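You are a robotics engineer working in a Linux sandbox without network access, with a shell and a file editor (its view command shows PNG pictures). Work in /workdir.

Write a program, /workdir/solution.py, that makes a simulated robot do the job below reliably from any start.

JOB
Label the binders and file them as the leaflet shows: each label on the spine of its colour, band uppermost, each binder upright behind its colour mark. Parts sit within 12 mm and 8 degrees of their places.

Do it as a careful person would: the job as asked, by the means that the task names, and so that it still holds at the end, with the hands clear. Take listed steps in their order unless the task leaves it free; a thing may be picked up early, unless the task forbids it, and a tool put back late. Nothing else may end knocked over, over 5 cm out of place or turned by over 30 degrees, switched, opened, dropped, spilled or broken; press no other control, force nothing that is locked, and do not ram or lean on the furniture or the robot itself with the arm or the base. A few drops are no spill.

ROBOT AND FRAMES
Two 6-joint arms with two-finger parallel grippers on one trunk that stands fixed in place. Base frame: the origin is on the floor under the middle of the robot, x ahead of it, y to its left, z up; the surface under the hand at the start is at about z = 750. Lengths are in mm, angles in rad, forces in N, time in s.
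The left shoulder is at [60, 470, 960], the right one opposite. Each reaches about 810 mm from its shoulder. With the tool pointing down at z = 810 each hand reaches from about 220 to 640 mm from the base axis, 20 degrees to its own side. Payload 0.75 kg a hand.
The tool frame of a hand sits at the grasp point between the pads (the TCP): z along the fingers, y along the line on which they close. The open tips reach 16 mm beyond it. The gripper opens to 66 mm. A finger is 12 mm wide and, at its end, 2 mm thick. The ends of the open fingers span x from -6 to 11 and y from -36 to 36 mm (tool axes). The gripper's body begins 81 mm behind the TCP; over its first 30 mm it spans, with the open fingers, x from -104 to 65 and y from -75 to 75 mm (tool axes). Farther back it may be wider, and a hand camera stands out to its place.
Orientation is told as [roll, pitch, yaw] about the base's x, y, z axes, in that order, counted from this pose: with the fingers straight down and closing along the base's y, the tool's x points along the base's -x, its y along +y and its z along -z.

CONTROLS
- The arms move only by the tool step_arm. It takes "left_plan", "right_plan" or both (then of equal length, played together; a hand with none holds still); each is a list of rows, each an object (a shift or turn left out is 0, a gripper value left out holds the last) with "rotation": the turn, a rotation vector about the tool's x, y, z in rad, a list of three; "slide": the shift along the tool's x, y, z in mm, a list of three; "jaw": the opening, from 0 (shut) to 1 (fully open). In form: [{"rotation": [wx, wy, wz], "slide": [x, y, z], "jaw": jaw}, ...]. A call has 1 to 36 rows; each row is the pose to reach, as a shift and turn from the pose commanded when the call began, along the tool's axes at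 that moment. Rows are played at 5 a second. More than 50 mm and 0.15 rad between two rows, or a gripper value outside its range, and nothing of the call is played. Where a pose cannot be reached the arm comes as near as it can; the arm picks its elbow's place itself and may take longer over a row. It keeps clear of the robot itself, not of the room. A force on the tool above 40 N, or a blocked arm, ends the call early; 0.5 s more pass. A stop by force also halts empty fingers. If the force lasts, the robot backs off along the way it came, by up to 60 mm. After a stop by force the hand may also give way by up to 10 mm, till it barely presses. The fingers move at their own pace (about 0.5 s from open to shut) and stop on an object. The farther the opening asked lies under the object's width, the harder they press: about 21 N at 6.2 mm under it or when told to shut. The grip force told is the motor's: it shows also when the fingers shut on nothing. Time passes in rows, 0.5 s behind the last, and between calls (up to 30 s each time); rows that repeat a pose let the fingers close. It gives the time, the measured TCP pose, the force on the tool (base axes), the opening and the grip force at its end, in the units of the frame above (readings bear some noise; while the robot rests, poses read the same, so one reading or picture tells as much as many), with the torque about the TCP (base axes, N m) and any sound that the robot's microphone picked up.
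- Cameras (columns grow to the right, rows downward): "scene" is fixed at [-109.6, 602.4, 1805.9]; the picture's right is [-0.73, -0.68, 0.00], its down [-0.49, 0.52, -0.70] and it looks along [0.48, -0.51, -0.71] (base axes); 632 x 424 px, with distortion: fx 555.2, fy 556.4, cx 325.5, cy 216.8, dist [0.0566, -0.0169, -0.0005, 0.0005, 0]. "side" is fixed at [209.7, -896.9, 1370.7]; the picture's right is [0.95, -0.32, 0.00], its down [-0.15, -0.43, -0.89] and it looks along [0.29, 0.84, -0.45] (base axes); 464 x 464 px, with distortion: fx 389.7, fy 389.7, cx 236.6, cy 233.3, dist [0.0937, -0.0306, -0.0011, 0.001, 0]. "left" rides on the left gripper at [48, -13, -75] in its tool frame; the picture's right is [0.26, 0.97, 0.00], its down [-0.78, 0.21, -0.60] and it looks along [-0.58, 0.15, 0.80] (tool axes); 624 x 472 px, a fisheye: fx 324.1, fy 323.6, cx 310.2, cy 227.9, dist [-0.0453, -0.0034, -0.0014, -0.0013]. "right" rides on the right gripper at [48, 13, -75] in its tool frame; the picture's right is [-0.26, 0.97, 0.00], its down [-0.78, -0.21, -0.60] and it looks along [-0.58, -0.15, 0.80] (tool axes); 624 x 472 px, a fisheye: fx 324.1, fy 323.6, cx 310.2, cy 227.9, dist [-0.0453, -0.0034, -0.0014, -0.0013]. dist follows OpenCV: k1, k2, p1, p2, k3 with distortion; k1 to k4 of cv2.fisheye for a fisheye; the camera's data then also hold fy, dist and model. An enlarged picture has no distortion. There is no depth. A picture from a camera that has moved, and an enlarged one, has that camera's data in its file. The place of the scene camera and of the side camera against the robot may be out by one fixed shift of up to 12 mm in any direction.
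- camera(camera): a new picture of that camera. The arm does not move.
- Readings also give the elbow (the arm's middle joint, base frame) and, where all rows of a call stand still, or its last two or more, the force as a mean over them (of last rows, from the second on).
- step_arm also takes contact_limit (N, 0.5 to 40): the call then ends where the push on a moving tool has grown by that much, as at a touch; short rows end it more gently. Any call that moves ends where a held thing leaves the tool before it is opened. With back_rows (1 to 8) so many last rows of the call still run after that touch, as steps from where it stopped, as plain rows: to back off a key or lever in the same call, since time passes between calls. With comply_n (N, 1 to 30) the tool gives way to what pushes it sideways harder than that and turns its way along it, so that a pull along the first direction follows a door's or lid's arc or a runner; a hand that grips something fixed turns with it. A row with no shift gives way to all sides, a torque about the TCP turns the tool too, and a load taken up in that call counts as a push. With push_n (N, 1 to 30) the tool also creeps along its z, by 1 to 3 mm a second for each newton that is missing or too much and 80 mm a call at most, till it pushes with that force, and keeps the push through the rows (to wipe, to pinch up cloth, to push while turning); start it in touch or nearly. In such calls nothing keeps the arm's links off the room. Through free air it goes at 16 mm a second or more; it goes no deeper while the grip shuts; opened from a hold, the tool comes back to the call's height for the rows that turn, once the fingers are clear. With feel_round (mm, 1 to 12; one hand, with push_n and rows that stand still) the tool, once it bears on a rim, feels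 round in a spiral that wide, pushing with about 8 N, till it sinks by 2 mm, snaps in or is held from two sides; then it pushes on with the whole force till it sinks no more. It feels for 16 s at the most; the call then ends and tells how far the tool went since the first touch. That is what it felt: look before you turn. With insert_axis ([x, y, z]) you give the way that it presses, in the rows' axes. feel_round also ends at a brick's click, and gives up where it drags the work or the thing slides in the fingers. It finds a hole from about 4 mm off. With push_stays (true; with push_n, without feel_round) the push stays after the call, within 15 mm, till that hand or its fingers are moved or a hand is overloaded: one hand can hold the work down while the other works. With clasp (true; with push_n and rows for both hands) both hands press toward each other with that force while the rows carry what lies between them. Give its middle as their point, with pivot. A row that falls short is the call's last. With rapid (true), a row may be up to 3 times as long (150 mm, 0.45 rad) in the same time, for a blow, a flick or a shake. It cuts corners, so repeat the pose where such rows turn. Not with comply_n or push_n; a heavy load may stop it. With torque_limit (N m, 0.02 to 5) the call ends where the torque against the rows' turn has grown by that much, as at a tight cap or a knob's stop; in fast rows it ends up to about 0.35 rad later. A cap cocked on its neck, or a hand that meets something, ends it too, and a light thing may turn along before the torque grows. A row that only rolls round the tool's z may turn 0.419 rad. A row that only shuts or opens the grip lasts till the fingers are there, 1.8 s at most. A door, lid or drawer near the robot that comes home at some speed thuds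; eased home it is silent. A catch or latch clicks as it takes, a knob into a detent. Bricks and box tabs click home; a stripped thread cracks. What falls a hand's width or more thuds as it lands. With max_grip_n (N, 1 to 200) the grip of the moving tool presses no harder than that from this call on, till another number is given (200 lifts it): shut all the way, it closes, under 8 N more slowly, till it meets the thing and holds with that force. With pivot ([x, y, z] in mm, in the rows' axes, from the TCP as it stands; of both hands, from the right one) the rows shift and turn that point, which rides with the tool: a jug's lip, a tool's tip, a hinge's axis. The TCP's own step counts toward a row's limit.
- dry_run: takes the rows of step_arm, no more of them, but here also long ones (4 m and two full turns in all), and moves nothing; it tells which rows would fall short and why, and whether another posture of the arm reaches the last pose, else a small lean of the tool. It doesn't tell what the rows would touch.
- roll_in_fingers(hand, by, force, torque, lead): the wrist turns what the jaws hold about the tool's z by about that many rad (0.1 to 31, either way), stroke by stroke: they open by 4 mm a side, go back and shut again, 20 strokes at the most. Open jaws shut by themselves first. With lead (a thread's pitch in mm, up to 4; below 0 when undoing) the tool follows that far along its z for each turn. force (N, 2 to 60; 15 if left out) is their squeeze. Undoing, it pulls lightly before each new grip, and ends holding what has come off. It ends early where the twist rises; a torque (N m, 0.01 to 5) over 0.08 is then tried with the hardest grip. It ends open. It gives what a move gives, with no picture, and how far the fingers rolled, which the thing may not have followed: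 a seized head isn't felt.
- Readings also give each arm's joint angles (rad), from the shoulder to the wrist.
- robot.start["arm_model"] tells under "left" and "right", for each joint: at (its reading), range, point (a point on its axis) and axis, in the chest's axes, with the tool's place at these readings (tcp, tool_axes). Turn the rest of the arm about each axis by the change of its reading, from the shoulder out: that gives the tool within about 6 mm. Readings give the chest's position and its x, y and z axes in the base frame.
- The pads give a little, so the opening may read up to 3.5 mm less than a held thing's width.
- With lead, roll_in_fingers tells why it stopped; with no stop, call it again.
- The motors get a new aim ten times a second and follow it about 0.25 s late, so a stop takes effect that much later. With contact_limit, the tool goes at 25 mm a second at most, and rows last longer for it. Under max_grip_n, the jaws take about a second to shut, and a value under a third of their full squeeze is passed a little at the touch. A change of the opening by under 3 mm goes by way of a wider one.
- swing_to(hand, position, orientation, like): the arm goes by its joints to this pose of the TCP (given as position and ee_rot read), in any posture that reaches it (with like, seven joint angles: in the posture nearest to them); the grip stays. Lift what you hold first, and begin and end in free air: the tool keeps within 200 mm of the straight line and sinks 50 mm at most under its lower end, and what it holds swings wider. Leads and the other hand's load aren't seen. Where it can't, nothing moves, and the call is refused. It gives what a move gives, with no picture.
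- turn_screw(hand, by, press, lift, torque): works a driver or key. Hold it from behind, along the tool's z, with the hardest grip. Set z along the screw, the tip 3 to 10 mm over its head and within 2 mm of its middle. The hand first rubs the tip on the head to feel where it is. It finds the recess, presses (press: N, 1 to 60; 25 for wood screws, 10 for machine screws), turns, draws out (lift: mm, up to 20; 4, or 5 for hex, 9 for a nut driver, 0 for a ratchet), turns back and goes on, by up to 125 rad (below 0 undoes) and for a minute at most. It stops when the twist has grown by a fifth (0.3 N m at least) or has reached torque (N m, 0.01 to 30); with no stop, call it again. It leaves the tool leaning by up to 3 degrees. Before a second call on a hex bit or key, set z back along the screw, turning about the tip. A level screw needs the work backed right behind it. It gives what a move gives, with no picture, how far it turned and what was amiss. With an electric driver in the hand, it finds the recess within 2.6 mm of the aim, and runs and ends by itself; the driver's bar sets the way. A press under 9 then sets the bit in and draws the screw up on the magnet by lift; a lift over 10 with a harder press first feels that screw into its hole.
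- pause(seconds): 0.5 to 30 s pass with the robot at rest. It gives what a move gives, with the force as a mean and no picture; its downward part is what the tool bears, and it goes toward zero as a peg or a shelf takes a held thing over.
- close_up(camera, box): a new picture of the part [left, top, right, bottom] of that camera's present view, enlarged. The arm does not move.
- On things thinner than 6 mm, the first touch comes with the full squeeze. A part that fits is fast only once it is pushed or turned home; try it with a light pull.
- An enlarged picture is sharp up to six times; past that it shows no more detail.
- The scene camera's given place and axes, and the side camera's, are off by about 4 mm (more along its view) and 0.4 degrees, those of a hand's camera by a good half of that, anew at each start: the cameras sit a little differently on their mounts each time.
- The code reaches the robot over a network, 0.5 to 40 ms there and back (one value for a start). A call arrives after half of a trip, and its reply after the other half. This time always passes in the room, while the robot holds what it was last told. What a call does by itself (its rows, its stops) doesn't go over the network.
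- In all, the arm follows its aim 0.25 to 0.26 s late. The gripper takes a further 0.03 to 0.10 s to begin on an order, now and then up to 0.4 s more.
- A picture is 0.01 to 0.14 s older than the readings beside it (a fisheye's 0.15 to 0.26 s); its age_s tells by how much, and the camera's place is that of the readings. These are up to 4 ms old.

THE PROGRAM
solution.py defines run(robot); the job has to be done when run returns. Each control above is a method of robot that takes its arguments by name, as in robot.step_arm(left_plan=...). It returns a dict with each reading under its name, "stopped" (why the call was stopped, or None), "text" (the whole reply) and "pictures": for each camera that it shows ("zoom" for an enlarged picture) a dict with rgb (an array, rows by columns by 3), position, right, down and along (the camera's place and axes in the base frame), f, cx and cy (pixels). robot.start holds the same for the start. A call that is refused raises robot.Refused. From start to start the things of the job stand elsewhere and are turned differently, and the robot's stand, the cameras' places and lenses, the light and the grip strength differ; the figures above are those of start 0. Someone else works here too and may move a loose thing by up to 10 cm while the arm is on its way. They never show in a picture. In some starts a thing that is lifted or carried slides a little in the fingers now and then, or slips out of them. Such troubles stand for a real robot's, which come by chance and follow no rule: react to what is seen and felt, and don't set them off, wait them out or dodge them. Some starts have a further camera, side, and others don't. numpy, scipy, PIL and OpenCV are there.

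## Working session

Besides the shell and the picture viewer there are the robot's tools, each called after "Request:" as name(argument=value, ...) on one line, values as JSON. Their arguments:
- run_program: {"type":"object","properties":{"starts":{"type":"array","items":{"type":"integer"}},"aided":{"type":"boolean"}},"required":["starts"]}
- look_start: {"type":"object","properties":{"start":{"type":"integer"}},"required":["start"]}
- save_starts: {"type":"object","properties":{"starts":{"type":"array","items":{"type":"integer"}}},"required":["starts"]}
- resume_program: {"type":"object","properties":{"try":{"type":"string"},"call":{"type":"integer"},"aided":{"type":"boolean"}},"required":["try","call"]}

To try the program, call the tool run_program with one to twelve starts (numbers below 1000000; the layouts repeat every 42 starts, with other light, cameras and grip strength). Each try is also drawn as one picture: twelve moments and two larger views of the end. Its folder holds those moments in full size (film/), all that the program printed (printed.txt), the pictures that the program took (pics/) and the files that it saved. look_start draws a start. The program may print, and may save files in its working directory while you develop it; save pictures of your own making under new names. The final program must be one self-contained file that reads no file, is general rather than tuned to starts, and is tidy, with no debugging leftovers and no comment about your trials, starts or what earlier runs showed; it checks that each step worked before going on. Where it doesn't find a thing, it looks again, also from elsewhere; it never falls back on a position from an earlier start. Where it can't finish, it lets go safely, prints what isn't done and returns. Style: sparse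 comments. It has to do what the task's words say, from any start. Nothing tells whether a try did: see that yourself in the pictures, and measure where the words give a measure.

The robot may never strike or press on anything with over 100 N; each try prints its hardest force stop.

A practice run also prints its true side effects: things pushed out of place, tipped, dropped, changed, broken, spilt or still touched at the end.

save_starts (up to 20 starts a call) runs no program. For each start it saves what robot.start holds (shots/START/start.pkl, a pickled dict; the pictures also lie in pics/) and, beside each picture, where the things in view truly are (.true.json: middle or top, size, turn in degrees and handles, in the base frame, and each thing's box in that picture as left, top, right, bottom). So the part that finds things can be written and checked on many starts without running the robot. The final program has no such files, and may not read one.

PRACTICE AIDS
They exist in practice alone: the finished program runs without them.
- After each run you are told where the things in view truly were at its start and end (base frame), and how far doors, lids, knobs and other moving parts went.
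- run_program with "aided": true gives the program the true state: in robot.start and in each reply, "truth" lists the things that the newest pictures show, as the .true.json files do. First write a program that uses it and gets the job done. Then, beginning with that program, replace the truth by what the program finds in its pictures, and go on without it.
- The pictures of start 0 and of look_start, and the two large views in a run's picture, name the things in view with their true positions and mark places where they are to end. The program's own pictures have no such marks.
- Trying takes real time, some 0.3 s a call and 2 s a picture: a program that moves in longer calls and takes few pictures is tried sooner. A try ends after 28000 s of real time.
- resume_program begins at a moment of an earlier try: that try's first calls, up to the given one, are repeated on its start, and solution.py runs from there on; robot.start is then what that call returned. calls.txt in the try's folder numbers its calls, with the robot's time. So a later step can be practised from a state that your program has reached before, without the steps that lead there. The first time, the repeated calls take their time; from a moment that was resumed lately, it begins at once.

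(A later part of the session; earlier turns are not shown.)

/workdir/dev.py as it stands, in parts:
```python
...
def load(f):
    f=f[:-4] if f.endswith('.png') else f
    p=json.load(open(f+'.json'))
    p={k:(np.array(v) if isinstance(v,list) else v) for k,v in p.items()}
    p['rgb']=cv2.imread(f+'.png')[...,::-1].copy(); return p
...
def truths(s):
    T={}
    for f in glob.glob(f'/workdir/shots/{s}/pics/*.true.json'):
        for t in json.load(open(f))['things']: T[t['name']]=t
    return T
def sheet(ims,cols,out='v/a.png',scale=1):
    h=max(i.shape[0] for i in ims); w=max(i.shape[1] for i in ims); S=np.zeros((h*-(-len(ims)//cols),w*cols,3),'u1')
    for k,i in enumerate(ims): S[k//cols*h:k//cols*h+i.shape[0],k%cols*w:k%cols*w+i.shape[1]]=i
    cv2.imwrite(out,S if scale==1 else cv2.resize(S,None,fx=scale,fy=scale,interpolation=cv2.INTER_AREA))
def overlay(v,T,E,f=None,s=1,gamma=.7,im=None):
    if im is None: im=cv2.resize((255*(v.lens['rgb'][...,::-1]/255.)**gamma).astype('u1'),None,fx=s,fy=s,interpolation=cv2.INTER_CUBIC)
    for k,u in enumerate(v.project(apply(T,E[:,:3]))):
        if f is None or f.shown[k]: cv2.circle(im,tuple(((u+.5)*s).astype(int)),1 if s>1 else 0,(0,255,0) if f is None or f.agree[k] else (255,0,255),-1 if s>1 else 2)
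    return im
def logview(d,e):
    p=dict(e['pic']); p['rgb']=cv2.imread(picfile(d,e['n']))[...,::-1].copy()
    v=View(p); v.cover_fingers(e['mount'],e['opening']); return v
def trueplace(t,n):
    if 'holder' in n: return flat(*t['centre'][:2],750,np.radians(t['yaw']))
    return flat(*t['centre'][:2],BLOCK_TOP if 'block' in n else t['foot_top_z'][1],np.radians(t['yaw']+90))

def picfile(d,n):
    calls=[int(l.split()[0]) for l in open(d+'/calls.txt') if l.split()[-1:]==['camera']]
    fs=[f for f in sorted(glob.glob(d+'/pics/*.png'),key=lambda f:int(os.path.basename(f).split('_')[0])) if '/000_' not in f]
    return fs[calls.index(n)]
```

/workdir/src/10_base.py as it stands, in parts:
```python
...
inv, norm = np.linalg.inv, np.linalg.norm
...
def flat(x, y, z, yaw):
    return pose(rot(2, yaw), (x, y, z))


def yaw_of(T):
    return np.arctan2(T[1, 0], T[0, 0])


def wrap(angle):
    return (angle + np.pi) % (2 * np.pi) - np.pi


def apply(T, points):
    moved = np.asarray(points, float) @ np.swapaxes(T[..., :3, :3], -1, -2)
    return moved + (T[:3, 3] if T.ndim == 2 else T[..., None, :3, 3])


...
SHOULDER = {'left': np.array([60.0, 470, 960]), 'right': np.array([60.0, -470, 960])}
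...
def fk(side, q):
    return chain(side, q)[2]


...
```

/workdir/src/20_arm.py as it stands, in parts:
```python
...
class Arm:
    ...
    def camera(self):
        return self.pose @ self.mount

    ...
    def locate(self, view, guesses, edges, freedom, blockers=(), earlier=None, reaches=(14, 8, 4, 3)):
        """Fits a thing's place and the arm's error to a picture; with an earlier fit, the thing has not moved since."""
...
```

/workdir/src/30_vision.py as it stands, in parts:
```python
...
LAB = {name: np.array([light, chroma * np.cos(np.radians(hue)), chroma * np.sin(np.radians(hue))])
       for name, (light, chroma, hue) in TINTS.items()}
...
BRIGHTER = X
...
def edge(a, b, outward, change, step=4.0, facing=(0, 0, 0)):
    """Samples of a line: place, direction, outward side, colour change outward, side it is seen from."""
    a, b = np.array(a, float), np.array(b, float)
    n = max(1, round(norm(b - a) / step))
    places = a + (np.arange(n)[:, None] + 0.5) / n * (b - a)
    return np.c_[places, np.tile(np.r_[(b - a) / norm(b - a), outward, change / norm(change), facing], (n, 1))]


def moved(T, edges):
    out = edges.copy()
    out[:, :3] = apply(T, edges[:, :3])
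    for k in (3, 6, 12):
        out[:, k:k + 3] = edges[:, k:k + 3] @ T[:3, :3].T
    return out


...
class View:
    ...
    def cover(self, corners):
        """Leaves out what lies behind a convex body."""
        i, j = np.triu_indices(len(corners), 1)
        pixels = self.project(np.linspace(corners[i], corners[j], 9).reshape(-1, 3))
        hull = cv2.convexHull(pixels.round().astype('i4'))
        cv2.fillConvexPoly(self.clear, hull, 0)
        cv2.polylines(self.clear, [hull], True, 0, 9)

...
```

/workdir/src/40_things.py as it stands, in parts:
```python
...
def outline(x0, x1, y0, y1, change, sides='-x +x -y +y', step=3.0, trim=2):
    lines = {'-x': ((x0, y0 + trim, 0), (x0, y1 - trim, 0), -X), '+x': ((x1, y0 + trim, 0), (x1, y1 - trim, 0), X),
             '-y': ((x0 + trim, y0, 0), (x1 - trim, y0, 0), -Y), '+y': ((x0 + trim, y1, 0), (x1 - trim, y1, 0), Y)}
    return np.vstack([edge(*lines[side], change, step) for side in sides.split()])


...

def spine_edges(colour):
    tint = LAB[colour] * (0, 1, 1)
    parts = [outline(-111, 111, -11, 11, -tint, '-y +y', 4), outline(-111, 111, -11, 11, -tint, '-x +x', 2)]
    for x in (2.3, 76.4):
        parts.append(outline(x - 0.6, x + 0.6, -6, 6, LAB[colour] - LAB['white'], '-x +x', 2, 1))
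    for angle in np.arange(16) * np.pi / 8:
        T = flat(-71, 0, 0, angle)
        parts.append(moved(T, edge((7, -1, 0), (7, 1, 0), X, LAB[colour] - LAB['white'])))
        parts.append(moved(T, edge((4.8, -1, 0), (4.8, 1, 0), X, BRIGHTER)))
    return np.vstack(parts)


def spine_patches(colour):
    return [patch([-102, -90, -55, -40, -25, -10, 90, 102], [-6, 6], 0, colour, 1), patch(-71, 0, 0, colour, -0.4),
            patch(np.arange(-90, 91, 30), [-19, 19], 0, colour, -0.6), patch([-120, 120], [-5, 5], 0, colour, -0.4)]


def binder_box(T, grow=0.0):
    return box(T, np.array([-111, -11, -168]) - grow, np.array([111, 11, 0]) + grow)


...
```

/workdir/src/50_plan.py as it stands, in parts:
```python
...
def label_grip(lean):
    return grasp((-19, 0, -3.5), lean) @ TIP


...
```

```bash
cd /workdir; cat src/70_job.py src/90_dbg.py exp1.py dev.py; cat t_plan.py
```

```text
# ---------------------------------------------------------------------- job

def lifted(T, height):
    return shift(z=height) @ T


def backed(T, distance):
    return T @ shift(z=-distance)


class Job(Scene):

    def survey(self):
        for arm in self.arms.values():
            arm.anchor()
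            self.calibrate(arm)
        self.find_block()
        self.align(self.right)
        self.find_holder()
        self.look_at_block(self.left)
        self.align(self.left)
        missing = self.find_binders(LEAFLET_MARKS)
        if missing:
            raise Trouble(f'not to be seen: the {", ".join(missing)} binder')
        places = np.array(list(self.binders.values()))
        self.sorter = flat(*places[:, :2, 3].mean(0), TABLE, np.median([yaw_of(T) for T in places]))

    def home_in(self, arm, goal, see, within=2.0):
        """Looks and corrects until the hand stands where goal() wants it."""
        for _ in range(4):
            if not see(arm.view()):
                return False
            far, angle = apart(arm.pose, goal())
            DBG('  home', round(far, 1), round(np.degrees(angle), 1))
            if far > 40:
                self.go(arm, goal())
            elif not arm.settle(goal(), within / 2):
                return False
            if far < 3 * within and angle < 0.05:
                return True
        return False

    def label_choice(self, colour, without=()):
        label, boxes, options = self.block @ label_place(self.labels[colour]), self.obstacles(without), []
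        for arm in self.arms.values():
            for lean in np.radians([8, 15, 22, 30, 37]):
                grip = label @ label_grip(lean)
                room = comfort(arm, [grip, lifted(grip, 25), lifted(grip, 50)], boxes, fingers=False)
                options.append((min(room, 0.6) - 0.3 * abs(lean - 0.3) + 0.02 * (arm is self.right), room, arm, lean))
        return max(options, key=lambda option: option[0])[1:]

    def take_label(self, colour, arm, lean):
        def grip():
            return self.block @ label_place(self.labels[colour]) @ label_grip(lean)

        self.go(arm, lifted(grip(), 45), jaw=30)
        if not (self.home_in(arm, lambda: lifted(grip(), 45), lambda view: self.see_block(arm, view), 8)
                and self.home_in(arm, lambda: lifted(grip(), 14), lambda view: self.see_block(arm, view))):
            raise Trouble('the label block is not where it was')
        arm.settle(grip(), 0.8, step=10)
        show(arm, 'at label', grip())
        self.see_block(arm, arm.view())
        arm.jaw(0, max_grip_n=8)
        show(arm, 'shut', grip())
        self.see_block(arm, arm.view()); tell(colour + ' spine label')
        arm.slide(lifted(arm.pose, 45), step=6)
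        show(arm, 'lifted')
        arm.view(); tell(colour + ' spine label')

    def take_binder(self, colour, lean):
        arm = self.left

        def grip():
            return self.binders[colour] @ spine_grip(lean)

        def see(view):
            return self.see_binder(arm, view, colour, SORTER_TOP)

        self.go(arm, lifted(grip(), 70), jaw=36)
        if not (self.home_in(arm, lambda: lifted(grip(), 70), see, 8) and self.home_in(arm, lambda: lifted(grip(), 36), see)):
            raise Trouble(f'the {colour} binder is not where it was')
        arm.slide(grip(), step=10)
        show(arm, 'at binder', grip())
        arm.jaw(0, max_grip_n=200)
        show(arm, 'shut', grip())
        arm.load = inv(arm.pose) @ self.binders.pop(colour)
        arm.slide(lifted(arm.pose, 60), shift(-60, 0, 195) @ arm.pose, step=20)
        show(arm, 'lifted')

    def stand_binder(self, colour, station):
        arm = self.left
        self.go(arm, lifted(station, 35) @ inv(arm.load))
        arm.settle(lifted(station, 12) @ inv(arm.load), 1.5)
        show(arm, 'over station'); arm.view(); tell(colour + ' binder')
        arm.slide(lifted(station, -3) @ inv(arm.load), step=5)
        show(arm, 'down', station @ inv(arm.load))
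        arm.jaw(24, 2)
        arm.jaw(50, 2)
        self.binders[colour], arm.load = station, None
        arm.slide(lifted(arm.pose, 70), step=20)
        self.see_binder(arm, arm.view(), colour, STAND_TOP); tell(colour + ' binder')

    def lay_label(self, colour, arm, lean):
        def goal(height):
            return lifted(self.binders[colour] @ shift(LABEL_ON_SPINE) @ label_grip(lean), height)

        def see(view):
            return self.see_binder(arm, view, colour, STAND_TOP)

        self.go(arm, goal(50))
        if not (self.home_in(arm, lambda: goal(50), see, 8) and self.home_in(arm, lambda: goal(18), see)):
            raise Trouble(f'the {colour} binder is not where it was')
        arm.settle(goal(6), 0.8, step=8)
        show(arm, 'over spine', goal(6)); arm.view(); tell(colour + ' spine label', colour + ' binder')
        arm.jaw(30, 2)
        arm.view(); tell(colour + ' spine label', colour + ' binder')
        arm.slide(lifted(arm.pose, 40), step=10)
        arm.view(); tell(colour + ' spine label', colour + ' binder')


import pickle, time
np.set_printoptions(precision=1, suppress=True, linewidth=170)
def truth(r): return {t['name']:t for t in r.get('truth',[])}
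def show(A,tag='',goal=None):
    r,h=A.reply,A.side
    extra=[l for l in r['text'].split('\n') if not l.startswith(('t:','left_','right_','chest','left joints','right joints','stopped'))]
    e='' if goal is None else f"e {A.pose[:3,3]-goal[:3,3]} {np.degrees(apart(A.pose,goal)[1]):.1f}"
    DBG(tag,h[0],r['t'],A.pose[:3,3],e,'F',A.force,'o',A.opening,r[h+'_finger_force'],(r['stopped'] or '')[:90],extra or '')
OUT=open('dbg.txt','w') if __name__!='__main__' and 'workdir' not in __import__('os').getcwd()[-8:] else None; LOG=[]; TRUE={}; VERBOSE=True
def DBG(*a,view=None,fit=None,arm=None,name=None):
    extra=''
    if view is not None:
        LOG.append(dict(tag=a,pic={k:v for k,v in view.lens.items() if k!='rgb'},n=getattr(view,'n',None),side=arm.side,q=arm.q,error=arm.error.copy(),doubt=arm.doubt.copy(),opening=arm.opening,mount=arm.mount,load=arm.load,place=fit.place,x=fit.x,edges=fit.edges.astype('f4'),shown=fit.shown,agree=fit.agree,true=dict(TRUE),name=name))
        t=TRUE.get(name)
        if t: extra=f"| err {fit.place[:2,3]-t['centre'][:2]} {np.degrees(wrap(yaw_of(fit.place)-np.radians(t['yaw']+(0 if 'holder' in name else 90)))):.1f}"
        extra+=f" #{view.n}"
    print(*a,extra,file=OUT,flush=True)
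class Spy:
    def __init__(s,robot): s.r=robot; s.start=robot.start; s.Refused=robot.Refused; s.n=0; TRUE.update(truth(robot.start))
    def __getattr__(s,k):
        def call(**kw):
            s.n+=1; r=getattr(s.r,k)(**kw)
            if k=='camera':
                TRUE.update(truth(r))
                for p in r['pictures'].values(): p['n']=s.n
            return r
        return call
View.n=property(lambda v:v.lens.get('n'))
def tell(*names):
    DBG('   true',*[(n,TRUE[n]['centre'],TRUE[n]['yaw'],TRUE[n]['tilt']) for n in names if n in TRUE])
def dump(): pickle.dump(LOG,open('log.pkl','wb'))
def run(robot):
    S=Job(Spy(robot))
    try:
        S.survey()
        c='orange'
        S.take_binder(c,.45); S.stand_binder(c,flat(255,-60,STAND_TOP,-np.pi/2))
        room,A,lean=S.label_choice(c); DBG(room,A.side,lean)
        S.rest(S.left if A is S.right else S.right)
        S.take_label(c,A,lean); S.lay_label(c,A,lean)
    finally: dump()
import json,glob,os,sys
for _f in sorted(glob.glob('/workdir/src/[1-9]0_*.py')): exec(compile(open(_f).read(),_f,'exec'))
def project0(p,P):
    d=np.atleast_2d(P)-p['position']; x,y,z=d@p['right'],d@p['down'],d@p['along']
    if p.get('model')=='fisheye':
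        r=np.hypot(x,y)+1e-9; t=np.arctan2(r,z); k=p['dist']; g=t*(1+k[0]*t**2+k[1]*t**4+k[2]*t**6+k[3]*t**8)/r; u,v=x*g,y*g
    else:
        u,v=x/z,y/z
        if 'dist' in p:
            k=p['dist']; r2=u*u+v*v; g=1+k[0]*r2+k[1]*r2**2+k[4]*r2**3
            u,v=u*g+2*k[2]*u*v+k[3]*(r2+2*u*u),v*g+k[2]*(r2+2*v*v)+2*k[3]*u*v
    return np.c_[p['f']*u+p['cx'],p.get('fy',p['f'])*v+p['cy']]
def load(f):
    f=f[:-4] if f.endswith('.png') else f
    p=json.load(open(f+'.json'))
    p={k:(np.array(v) if isinstance(v,list) else v) for k,v in p.items()}
    p['rgb']=cv2.imread(f+'.png')[...,::-1].copy(); return p
def rectify(p,T,xr,yr,s,grid=10,gamma=1):
    A,B=np.meshgrid(np.arange(xr[0],xr[1],1/s),np.arange(yr[1],yr[0],-1/s))
    P=np.c_[A.ravel(),B.ravel(),0*A.ravel()]@T[:3,:3].T+T[:3,3]
    u=project0(p,P).astype('f4').reshape(*A.shape,2)
    im=cv2.remap(p['rgb'],u[...,0],u[...,1],cv2.INTER_CUBIC)[...,::-1]
    im=(255*(im/255.)**gamma).astype('u1').copy()
    if grid:
      for x in range(int(np.ceil(xr[0]/grid)*grid),xr[1],grid):
        c=int(round((x-xr[0])*s)); im[::6,c]=(255,255,0); cv2.putText(im,str(x),(c+1,im.shape[0]-4),0,.33,(255,255,255),1)
      for y in range(int(np.ceil(yr[0]/grid)*grid),yr[1],grid):
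        c=min(int(round((yr[1]-y)*s)),im.shape[0]-1); im[c,::6]=(255,255,0); cv2.putText(im,str(y),(1,c-1),0,.33,(255,255,255),1)
    return im
def truths(s):
    T={}
    for f in glob.glob(f'/workdir/shots/{s}/pics/*.true.json'):
        for t in json.load(open(f))['things']: T[t['name']]=t
    return T
def sheet(ims,cols,out='v/a.png',scale=1):
    h=max(i.shape[0] for i in ims); w=max(i.shape[1] for i in ims); S=np.zeros((h*-(-len(ims)//cols),w*cols,3),'u1')
    for k,i in enumerate(ims): S[k//cols*h:k//cols*h+i.shape[0],k%cols*w:k%cols*w+i.shape[1]]=i
    cv2.imwrite(out,S if scale==1 else cv2.resize(S,None,fx=scale,fy=scale,interpolation=cv2.INTER_AREA))
def overlay(v,T,E,f=None,s=1,gamma=.7,im=None):
    if im is None: im=cv2.resize((255*(v.lens['rgb'][...,::-1]/255.)**gamma).astype('u1'),None,fx=s,fy=s,interpolation=cv2.INTER_CUBIC)
    for k,u in enumerate(v.project(apply(T,E[:,:3]))):
        if f is None or f.shown[k]: cv2.circle(im,tuple(((u+.5)*s).astype(int)),1 if s>1 else 0,(0,255,0) if f is None or f.agree[k] else (255,0,255),-1 if s>1 else 2)
    return im
def logview(d,e):
    p=dict(e['pic']); p['rgb']=cv2.imread(picfile(d,e['n']))[...,::-1].copy()
    v=View(p); v.cover_fingers(e['mount'],e['opening']); return v
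def trueplace(t,n):
    if 'holder' in n: return flat(*t['centre'][:2],750,np.radians(t['yaw']))
    return flat(*t['centre'][:2],BLOCK_TOP if 'block' in n else t['foot_top_z'][1],np.radians(t['yaw']+90))

def picfile(d,n):
    calls=[int(l.split()[0]) for l in open(d+'/calls.txt') if l.split()[-1:]==['camera']]
    fs=[f for f in sorted(glob.glob(d+'/pics/*.png'),key=lambda f:int(os.path.basename(f).split('_')[0])) if '/000_' not in f]
    return fs[calls.index(n)]
exec(open('/workdir/dev.py').read())
import itertools
def filing(H,k,others):
    out=[]
    for ei,entry in enumerate(ENTRIES[:3]):
        B=entry_poses(H,k,entry)
        room=gaps(apply(np.array(B[:1]),BINDER_BALLS[:,:3]),BINDER_BALLS[:,3],ROOM).min()
        if room<10: continue
        for along,lean,flip in itertools.product((-45,0,45),np.radians(range(-60,61,15)),(0,1)):
            G=top_grip(along,lean,flip)
            if gaps(apply(G,HAND_BALLS[:,:3])[None],HAND_BALLS[:,3],[binder_box(np.eye(4))]).min()<6: continue
            c=comfort('right',[b@G for b in B],ROOM[:1])
            out.append((round(c,2),ei,along,round(np.degrees(lean)),flip))
    return max(out) if out else (-9,)
for s in range(40):
    T=truths(s); h=T['binder holder']; H=flat(*h['centre'][:2],750,np.radians(h['yaw']))
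    d=-np.sign(H[:3,0]@(H[:3,3]-SHOULDER['right']))
    for pull in range(0,200,15):
        r=[filing(H@shift(d*pull),k,[]) for k in (0,5)]
        if min(r)[0]>.25: break
    if pull or min(r)[0]<.6: print(s,int(h['yaw']),'pull',pull,*[tuple(float(x) if i==0 else int(x) for i,x in enumerate(y)) for y in r])
```

```bash
cd /workdir; ls runs | tail -5; cat runs/022_start2/dbg.txt | tail -40; ls runs/022_start2; python3 -c "
exec(open('dev.py').read())
print(picfile('runs/022_start2',79))"
```

```text
021_start2
021_start34
021_start8
022_start2
022_start34
holder True 421 0.66 1 | err [ -2.5 -10.9] -0.9 #20
block False 406 0.99 1 | err [-0.   0.5] -0.5 #23
block False 405 1.0 1 | err [2.1 1.4] 0.1 #26
error left [ -1.2  -1.   -1.   14.4 -16.8  -3.5  -0.2  -0.3   2.9] 15.73633054493875 
binder red True 136 0.76 25 53 0 | err [ 0.6 -0.2] 0.1 #29
binder blue True 172 0.97 32 52 0 | err [-1.5  0.2] -0.1 #29
binder yellow True 124 0.95 32 43 0 | err [-1.4  2.2] 0.9 #29
binder green True 175 0.98 32 55 0 | err [-1.9  0.5] 0.1 #29
binder purple True 155 0.89 32 46 0 | err [-1.8  1.6] 0.7 #29
binder orange True 155 0.87 32 53 0 | err [-2.2  2.4] 0.2 #29
binder orange False 101 1.0 0 29 0 | err [-2.2  1. ] -0.1 #32
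  home 3.0 0.2 
binder orange False 99 0.98 0 27 0 | err [-2.2  1. ] -0.1 #34
  home 34.5 0.2 
binder orange False 107 0.97 0 26 0 | err [-1.2  1.5] -0.1 #38
  home 0.9 0.3 
at binder l 44.8 [476.6 284.4 918.9] e [-0.3 -0.6  0.5] 0.2 F [ 1.5 -0.9  3.4] o 36.0 0.1   
shut l 45.7 [476.8 284.6 918.6] e [-0.1 -0.4  0.2] 0.2 F [ 1.4 -0.4  4.3] o 21.6 21.0   
lifted l 48.6 [ 415.   283.5 1108.5]  F [ 0.2  0.8 -6.3] o 21.6 21.5   
over station l 56.0 [254.3 -57.1 923.7]  F [-5.6  9.2 -2.4] o 21.6 21.4   
   true ('orange binder', [254.0, -64.0, 848.0], 179.0, 89) 
down l 58.5 [254.7 -57.4 910.2] e [ 0.  -1.  -0.4] 0.4 F [-0.4 -2.7  4.1] o 21.6 20.8   
binder orange False 98 0.95 0 24 1 | err [0.7 1.3] -0.1 #53
   true ('orange binder', [254.0, -63.0, 834.0], 180.0, 90) 
1.0 right 0.2617993877991494 
block False 311 0.93 0 | err [-1.7 -2.8] -0.5 #57
  home 6.0 0.5 
block False 295 0.92 0 | err [-1.5 -2.7] -0.4 #60
  home 31.1 0.4 
block False 209 0.9 0 | err [-1.5 -2.9] -0.3 #65
  home 0.4 0.2 
at label r 79.5 [ 389.5 -131.4  822.1] e [ 0.1 -1.5 -0.4] 0.5 F [-3.2 -4.  -1.2] o 30.0 0.1   
block False 165 0.89 0 | err [-1.5 -3. ] -0.2 #70
shut r 82.0 [ 389.5 -129.   822.7] e [0.  0.9 0.2] 0.2 F [-1.4 -1.2 -0.6] o 17.6 6.9   
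block False 181 0.9 0 | err [-1.7 -2.7] -0.2 #73
   true ('orange spine label', [409.0, -120.0, 810.0], -73.0, 0) 
lifted r 85.4 [ 388.8 -127.9  865.8]  F [-0.9  0.  -4.4] o 17.6 6.6   
   true ('orange spine label', [409.0, -120.0, 854.0], -72.0, 0) 
binder orange False 28 0.35 0 11 0 | err [1.  0.6] -1.8 #79
binder orange True 54 0.49 0 14 0 | err [ -3.4 -38.2] -0.9 #79
calls.txt
dbg.txt
film
film.png
log.pkl
pics
printed.txt
solution.py
runs/022_start2/pics/094_right.png
```

View /workdir/start0/pics/000_scene.png

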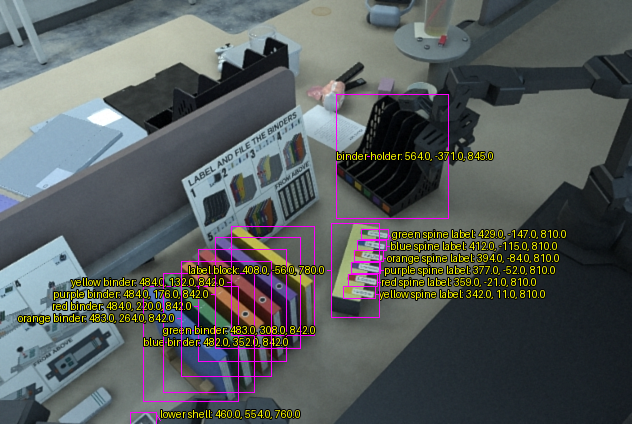

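```bash
cd /workdir; cat > /tmp/a.py <<'E'
exec(open('/workdir/dev.py').read())
d='runs/022_start2'
L=pickle.load(open(d+'/log.pkl','rb'))
ims=[]
for e in L[-4:-1]:
    v=logview(d,e)
    class F: shown=e['shown']; agree=e['agree']
    T=fk(e['side'],e['q']+e['error'][:6]+e['x'][:6]); T[:3,3]=fk(e['side'],e['q'])[:3,3]+e['error'][6:]+e['x'][6:9]
    ims.append(overlay(v,inv(T@e['mount'])@e['place'],e['edges'],F))
ims.append(cv2.imread(picfile(d,79)))
sheet(ims,2)
E
python3 /tmp/a.py
```

```text
(no output)
```

View /workdir/v/a.png

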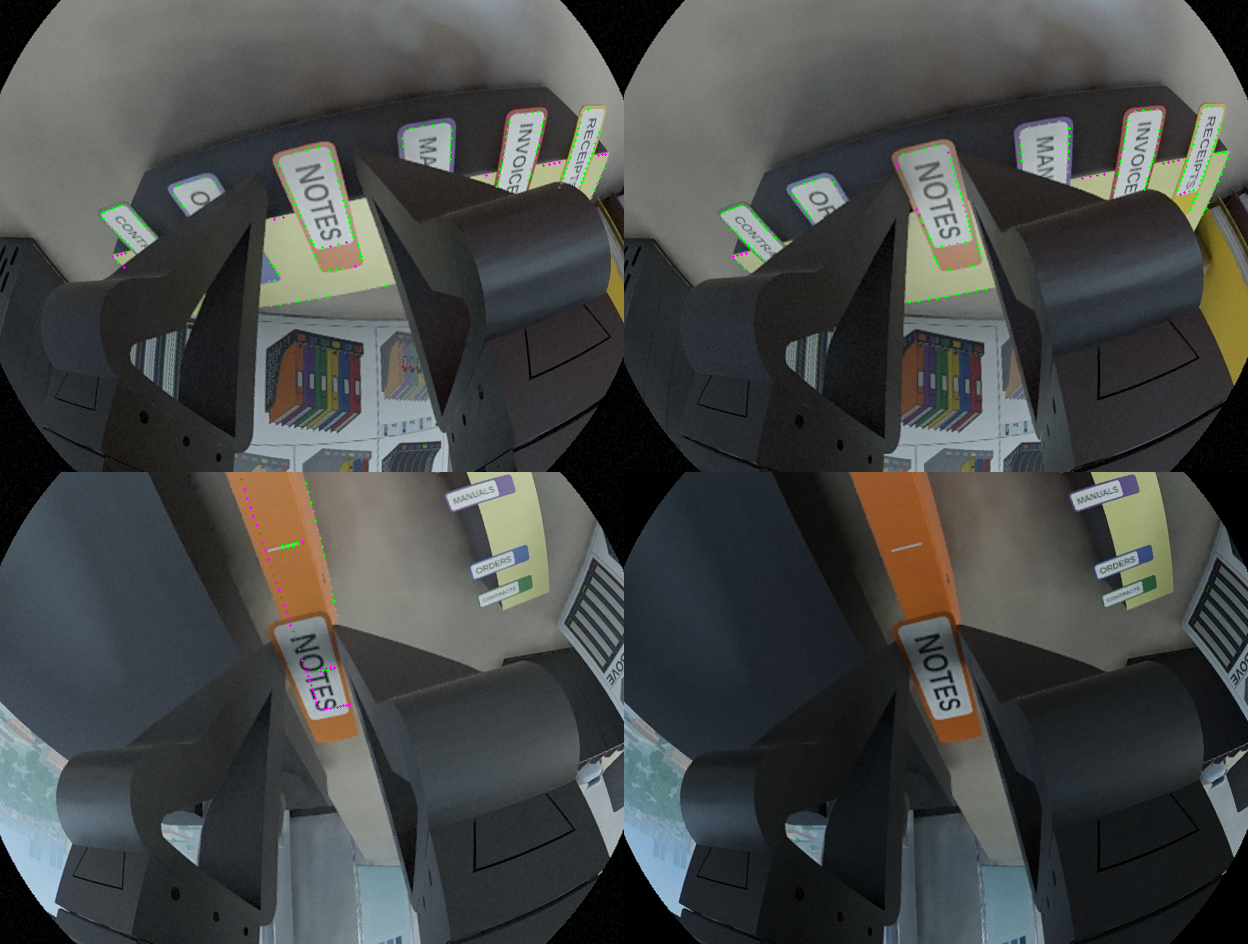

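```bash
cd /workdir; python3 - <<'E'
import re
s=open('src/40_things.py').read()
a=s.index('def spine_edges'); b=s.index('def spine_patches')
s=s[:a]+'''def spine_marks(colour, labelled):
    parts = [outline(x - 0.6, x + 0.6, -6, 6, LAB[colour] - LAB['white'], '-x +x', 2, 1) for x in (2.3, 76.4)[:2 - 2 * labelled]]
    for angle in np.arange(16) * np.pi / 8:
        T = flat(-71, 0, 0, angle)
        parts.append(moved(T, edge((7, -1, 0), (7, 1, 0), X, LAB[colour] - LAB['white'])))
        parts.append(moved(T, edge((4.8, -1, 0), (4.8, 1, 0), X, BRIGHTER)))
    return np.vstack(parts)


def binder_edges(colour, eye, depth=168, labelled=False):
    """The outline of the coloured faces that show from the eye, down to a depth behind the spine, and the spine's marks."""
    paler = -LAB[colour] * (0, 1, 1)
    parts = []
    if eye[2] > 0:
        parts += [spine_marks(colour, labelled), outline(-111, 111, -11, 11, paler, '-x +x', 2)]
    for side in (1, -1):
        y, shows = 11 * side, eye[1] * side > 11
        if shows != (eye[2] > 0):
            parts.append(edge((-109, y, 0), (109, y, 0), side * Y + Z * shows, paler))
        if shows and depth > 160:
            parts.append(edge((-109, y, -168), (109, y, -168), -Z, paler, 6))
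        for end in (1, -1):
            if eye[0] * end > 111:
                parts.append(edge((111 * end, y, -2), (111 * end, y, 2 - depth), end * X if shows else side * Y, paler))
            elif shows:
                parts.append(edge((111 * end, y, -2), (111 * end, y, 2 - depth), end * X, paler, 6))
    return np.vstack(parts)


'''+s[b:]
open('src/40_things.py','w').write(s)
E
cat > /tmp/a.py <<'E'
exec(open('/workdir/dev.py').read())
class FA(Arm):
    def __init__(s,e):
        s.side=e['side']; s.q=e['q']; s.error=e['error']; s.doubt=e['doubt']; s.mount=e['mount']; s.opening=e['opening']; s.load=e['load']
ims=[]
for d in ['runs/022_start2','runs/021_start8','runs/021_start34']:
  L=pickle.load(open(d+'/log.pkl','rb'))
  for e in L:
    if e['tag'][0]!='binder' or e['name'] not in e['true']: continue
    if e['tag'][2] and e['n']==79: continue
    c=e['tag'][1]; v=logview(d,e); A=FA(e)
    T=trueplace(e['true'][e['name']],e['name'])
    if abs(wrap(yaw_of(T)-yaw_of(e['place'])))>2: T=T@flat(0,0,0,np.pi)
    if e['n']==79: v.cover(apply(inv(A.mount)@inv(label_grip(.26)),np.array([(x,y,0) for x in(-33,33) for y in (-9,9)])))
    G=T@flat(3,-3,0,.02)
    bl=[binder_box(trueplace(t,n),-1) for n,t in e['true'].items() if n.endswith(' binder') and n!=e['name']]
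    E=binder_edges(c,apply(inv(G),A.camera[:3,3]),168 if T[2,3]<922 else 100)
    f=A.locate(v,[G],E,(25, 15, 0.7, 0.03, 0.004, 0.08),bl)
    print(d[-8:],e['n'],c,e['tag'][3:5],(e['place']-T)[:2,3],'->',f.count,round(f.share,2),(f.place-T)[:2,3],np.degrees(wrap(yaw_of(f.place)-yaw_of(T))).round(1))
    if d.endswith('t2') and e['n'] in(29,38,53,79) and c=='orange': ims.append(overlay(v,inv(A.fk(A.q,f.x[:9])@A.mount)@f.place,f.edges,f))
sheet(ims,2)
E
python3 /tmp/a.py
```

```text
2_start2 29 red (136, np.float64(0.76)) [ 0.6 -0.2] -> 160 0.85 [ 1.5 -0.5] -0.2
2_start2 29 blue (172, np.float64(0.97)) [-1.5  0.2] -> 146 0.78 [-0.6 -0.5] -0.1
2_start2 29 yellow (124, np.float64(0.95)) [-1.4  2.2] -> 115 0.78 [-0.2  0.1] -0.0
2_start2 29 green (175, np.float64(0.98)) [-1.9  0.5] -> 162 0.86 [-1.8  0.3] 0.3
2_start2 29 purple (155, np.float64(0.89)) [-1.8  1.6] -> 161 0.9 [-0.3  0.2] -0.1
2_start2 29 orange (155, np.float64(0.87)) [-2.2  2.4] -> 159 0.85 [-1.3  0.9] -0.1
2_start2 32 orange (101, np.float64(1.0)) [-2.2  1. ] -> 100 0.99 [-2.   0.9] -0.0
2_start2 34 orange (99, np.float64(0.98)) [-2.2  1. ] -> 101 1.0 [-2.   0.9] -0.1
2_start2 38 orange (107, np.float64(0.97)) [-1.2  1.5] -> 106 0.96 [-1.   1.4] -0.0
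2_start2 53 orange (98, np.float64(0.95)) [0.7 1.3] -> 98 0.95 [0.5 1.2] -0.0
2_start2 79 orange (28, np.float64(0.35)) [1.  0.6] -> 58 1.0 [-2.9  0.7] -1.1Traceback (most recent call last):
  File "/tmp/a.py", line 11, in <module>
    c=e['tag'][1]; v=logview(d,e); A=FA(e)
                                     ~~^^^
  File "/tmp/a.py", line 4, in __init__
    s.side=e['side']; s.q=e['q']; s.error=e['error']; s.doubt=e['doubt']; s.mount=e['mount']; s.opening=e['opening']; s.load=e['load']
                                          ~^^^^^^^^^
KeyError: 'error'
```

View /workdir/v/a.png

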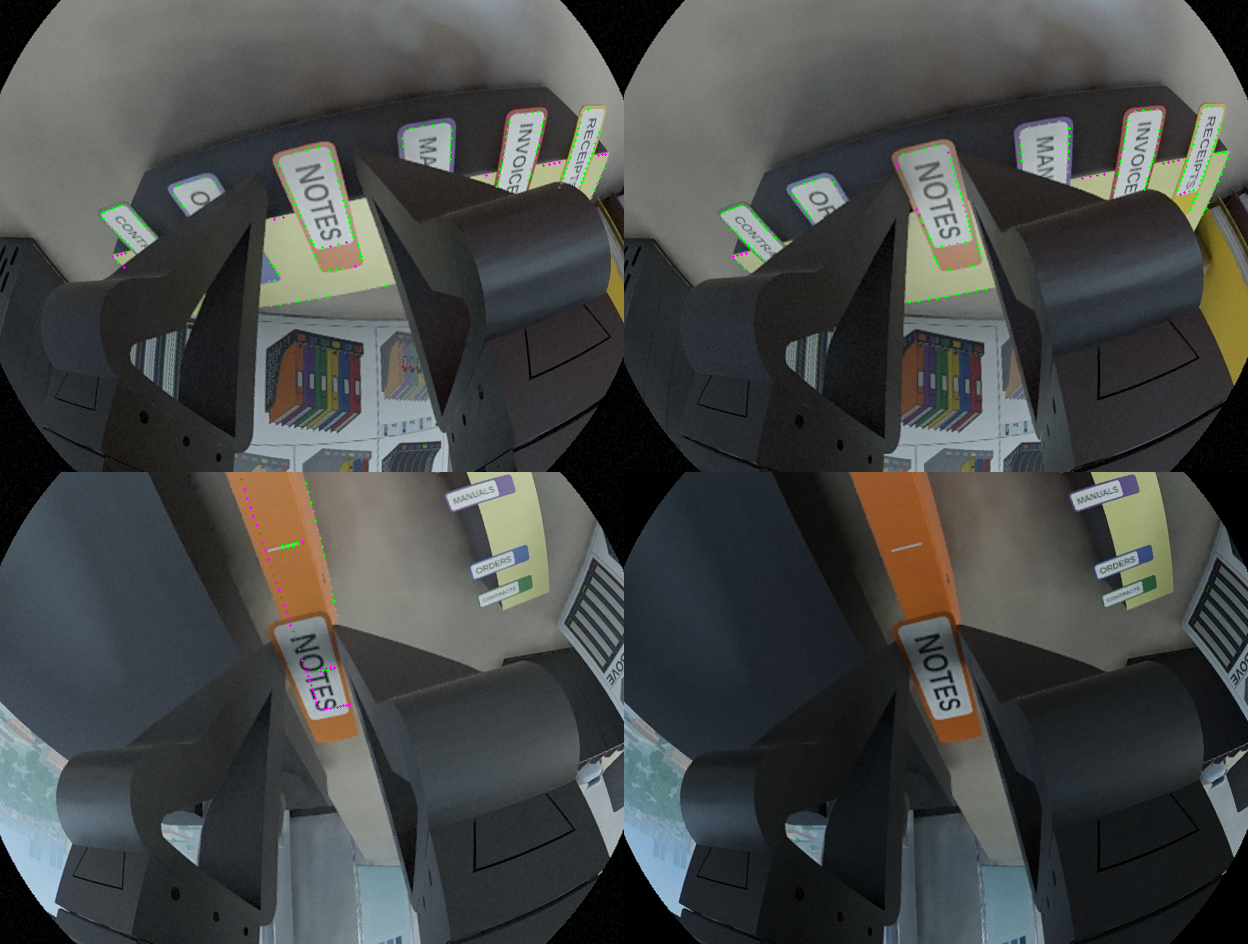

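```bash
cd /workdir; cat > /tmp/b.py <<'E'
exec(open('/workdir/dev.py').read())
for s in range(40):
    T=truths(s); h=T['binder holder']; b=T['label block']; r=T.get('red binder') or T['blue binder']
    H=flat(*h['centre'][:2],750,np.radians(h['yaw'])); d=inv(H)@np.r_[SHOULDER['right'],1]
    print(s,'holder',h['centre'][:2],h['yaw'],'shoulder in holder',d[:2].round(),'block',b['centre'][:2],b['yaw'],'red',r['centre'][:2],r['yaw'])
E
python3 /tmp/b.py; python3 -c "
import json;print(json.dumps(json.load(open('/workdir/shots/0/pics/000_scene.true.json'))['things'][0]))"
```

```text
0 holder [564.0, -371.0] 172.0 shoulder in holder [485. 168.] block [408.0, -56.0] -61.0 red [484.0, 220.0] -89.0
1 holder [563.0, -376.0] 13.0 shoulder in holder [-511.   22.] block [512.0, -80.0] -54.0 red [451.0, 245.0] -97.0
2 holder [607.0, -451.0] 0.0 shoulder in holder [-547.  -19.] block [428.0, -96.0] -72.0 red [500.0, 246.0] -63.0
3 holder [594.0, -431.0] 38.0 shoulder in holder [-445.  298.] block [519.0, -84.0] -118.0 red [460.0, 235.0] -120.0
4 holder [613.0, -339.0] -179.0 shoulder in holder [555. 121.] block [441.0, -25.0] -66.0 red [466.0, 328.0] -117.0
5 holder [652.0, -462.0] 101.0 shoulder in holder [105. 583.] block [519.0, -110.0] -103.0 red [501.0, 213.0] -91.0
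6 holder [590.0, -308.0] 128.0 shoulder in holder [199. 517.] block [537.0, -6.0] -121.0 red [464.0, 322.0] -85.0
7 holder [453.0, -390.0] -75.0 shoulder in holder [ -24. -400.] block [540.0, -105.0] -116.0 red [499.0, 235.0] -83.0
{"name": "binder holder", "centre": [564.0, -371.0, 845.0], "size": [225.0, 184.0, 190.0], "yaw": 172.0, "tilt": 0, "foot_top_z": [750.0, 940.0], "box": [336, 94, 448, 218]}Traceback (most recent call last):
  File "/tmp/b.py", line 3, in <module>
    T=truths(s); h=T['binder holder']; b=T['label block']; r=T.get('red binder') or T['blue binder']
                                         ~^^^^^^^^^^^^^^^
KeyError: 'label block'
```

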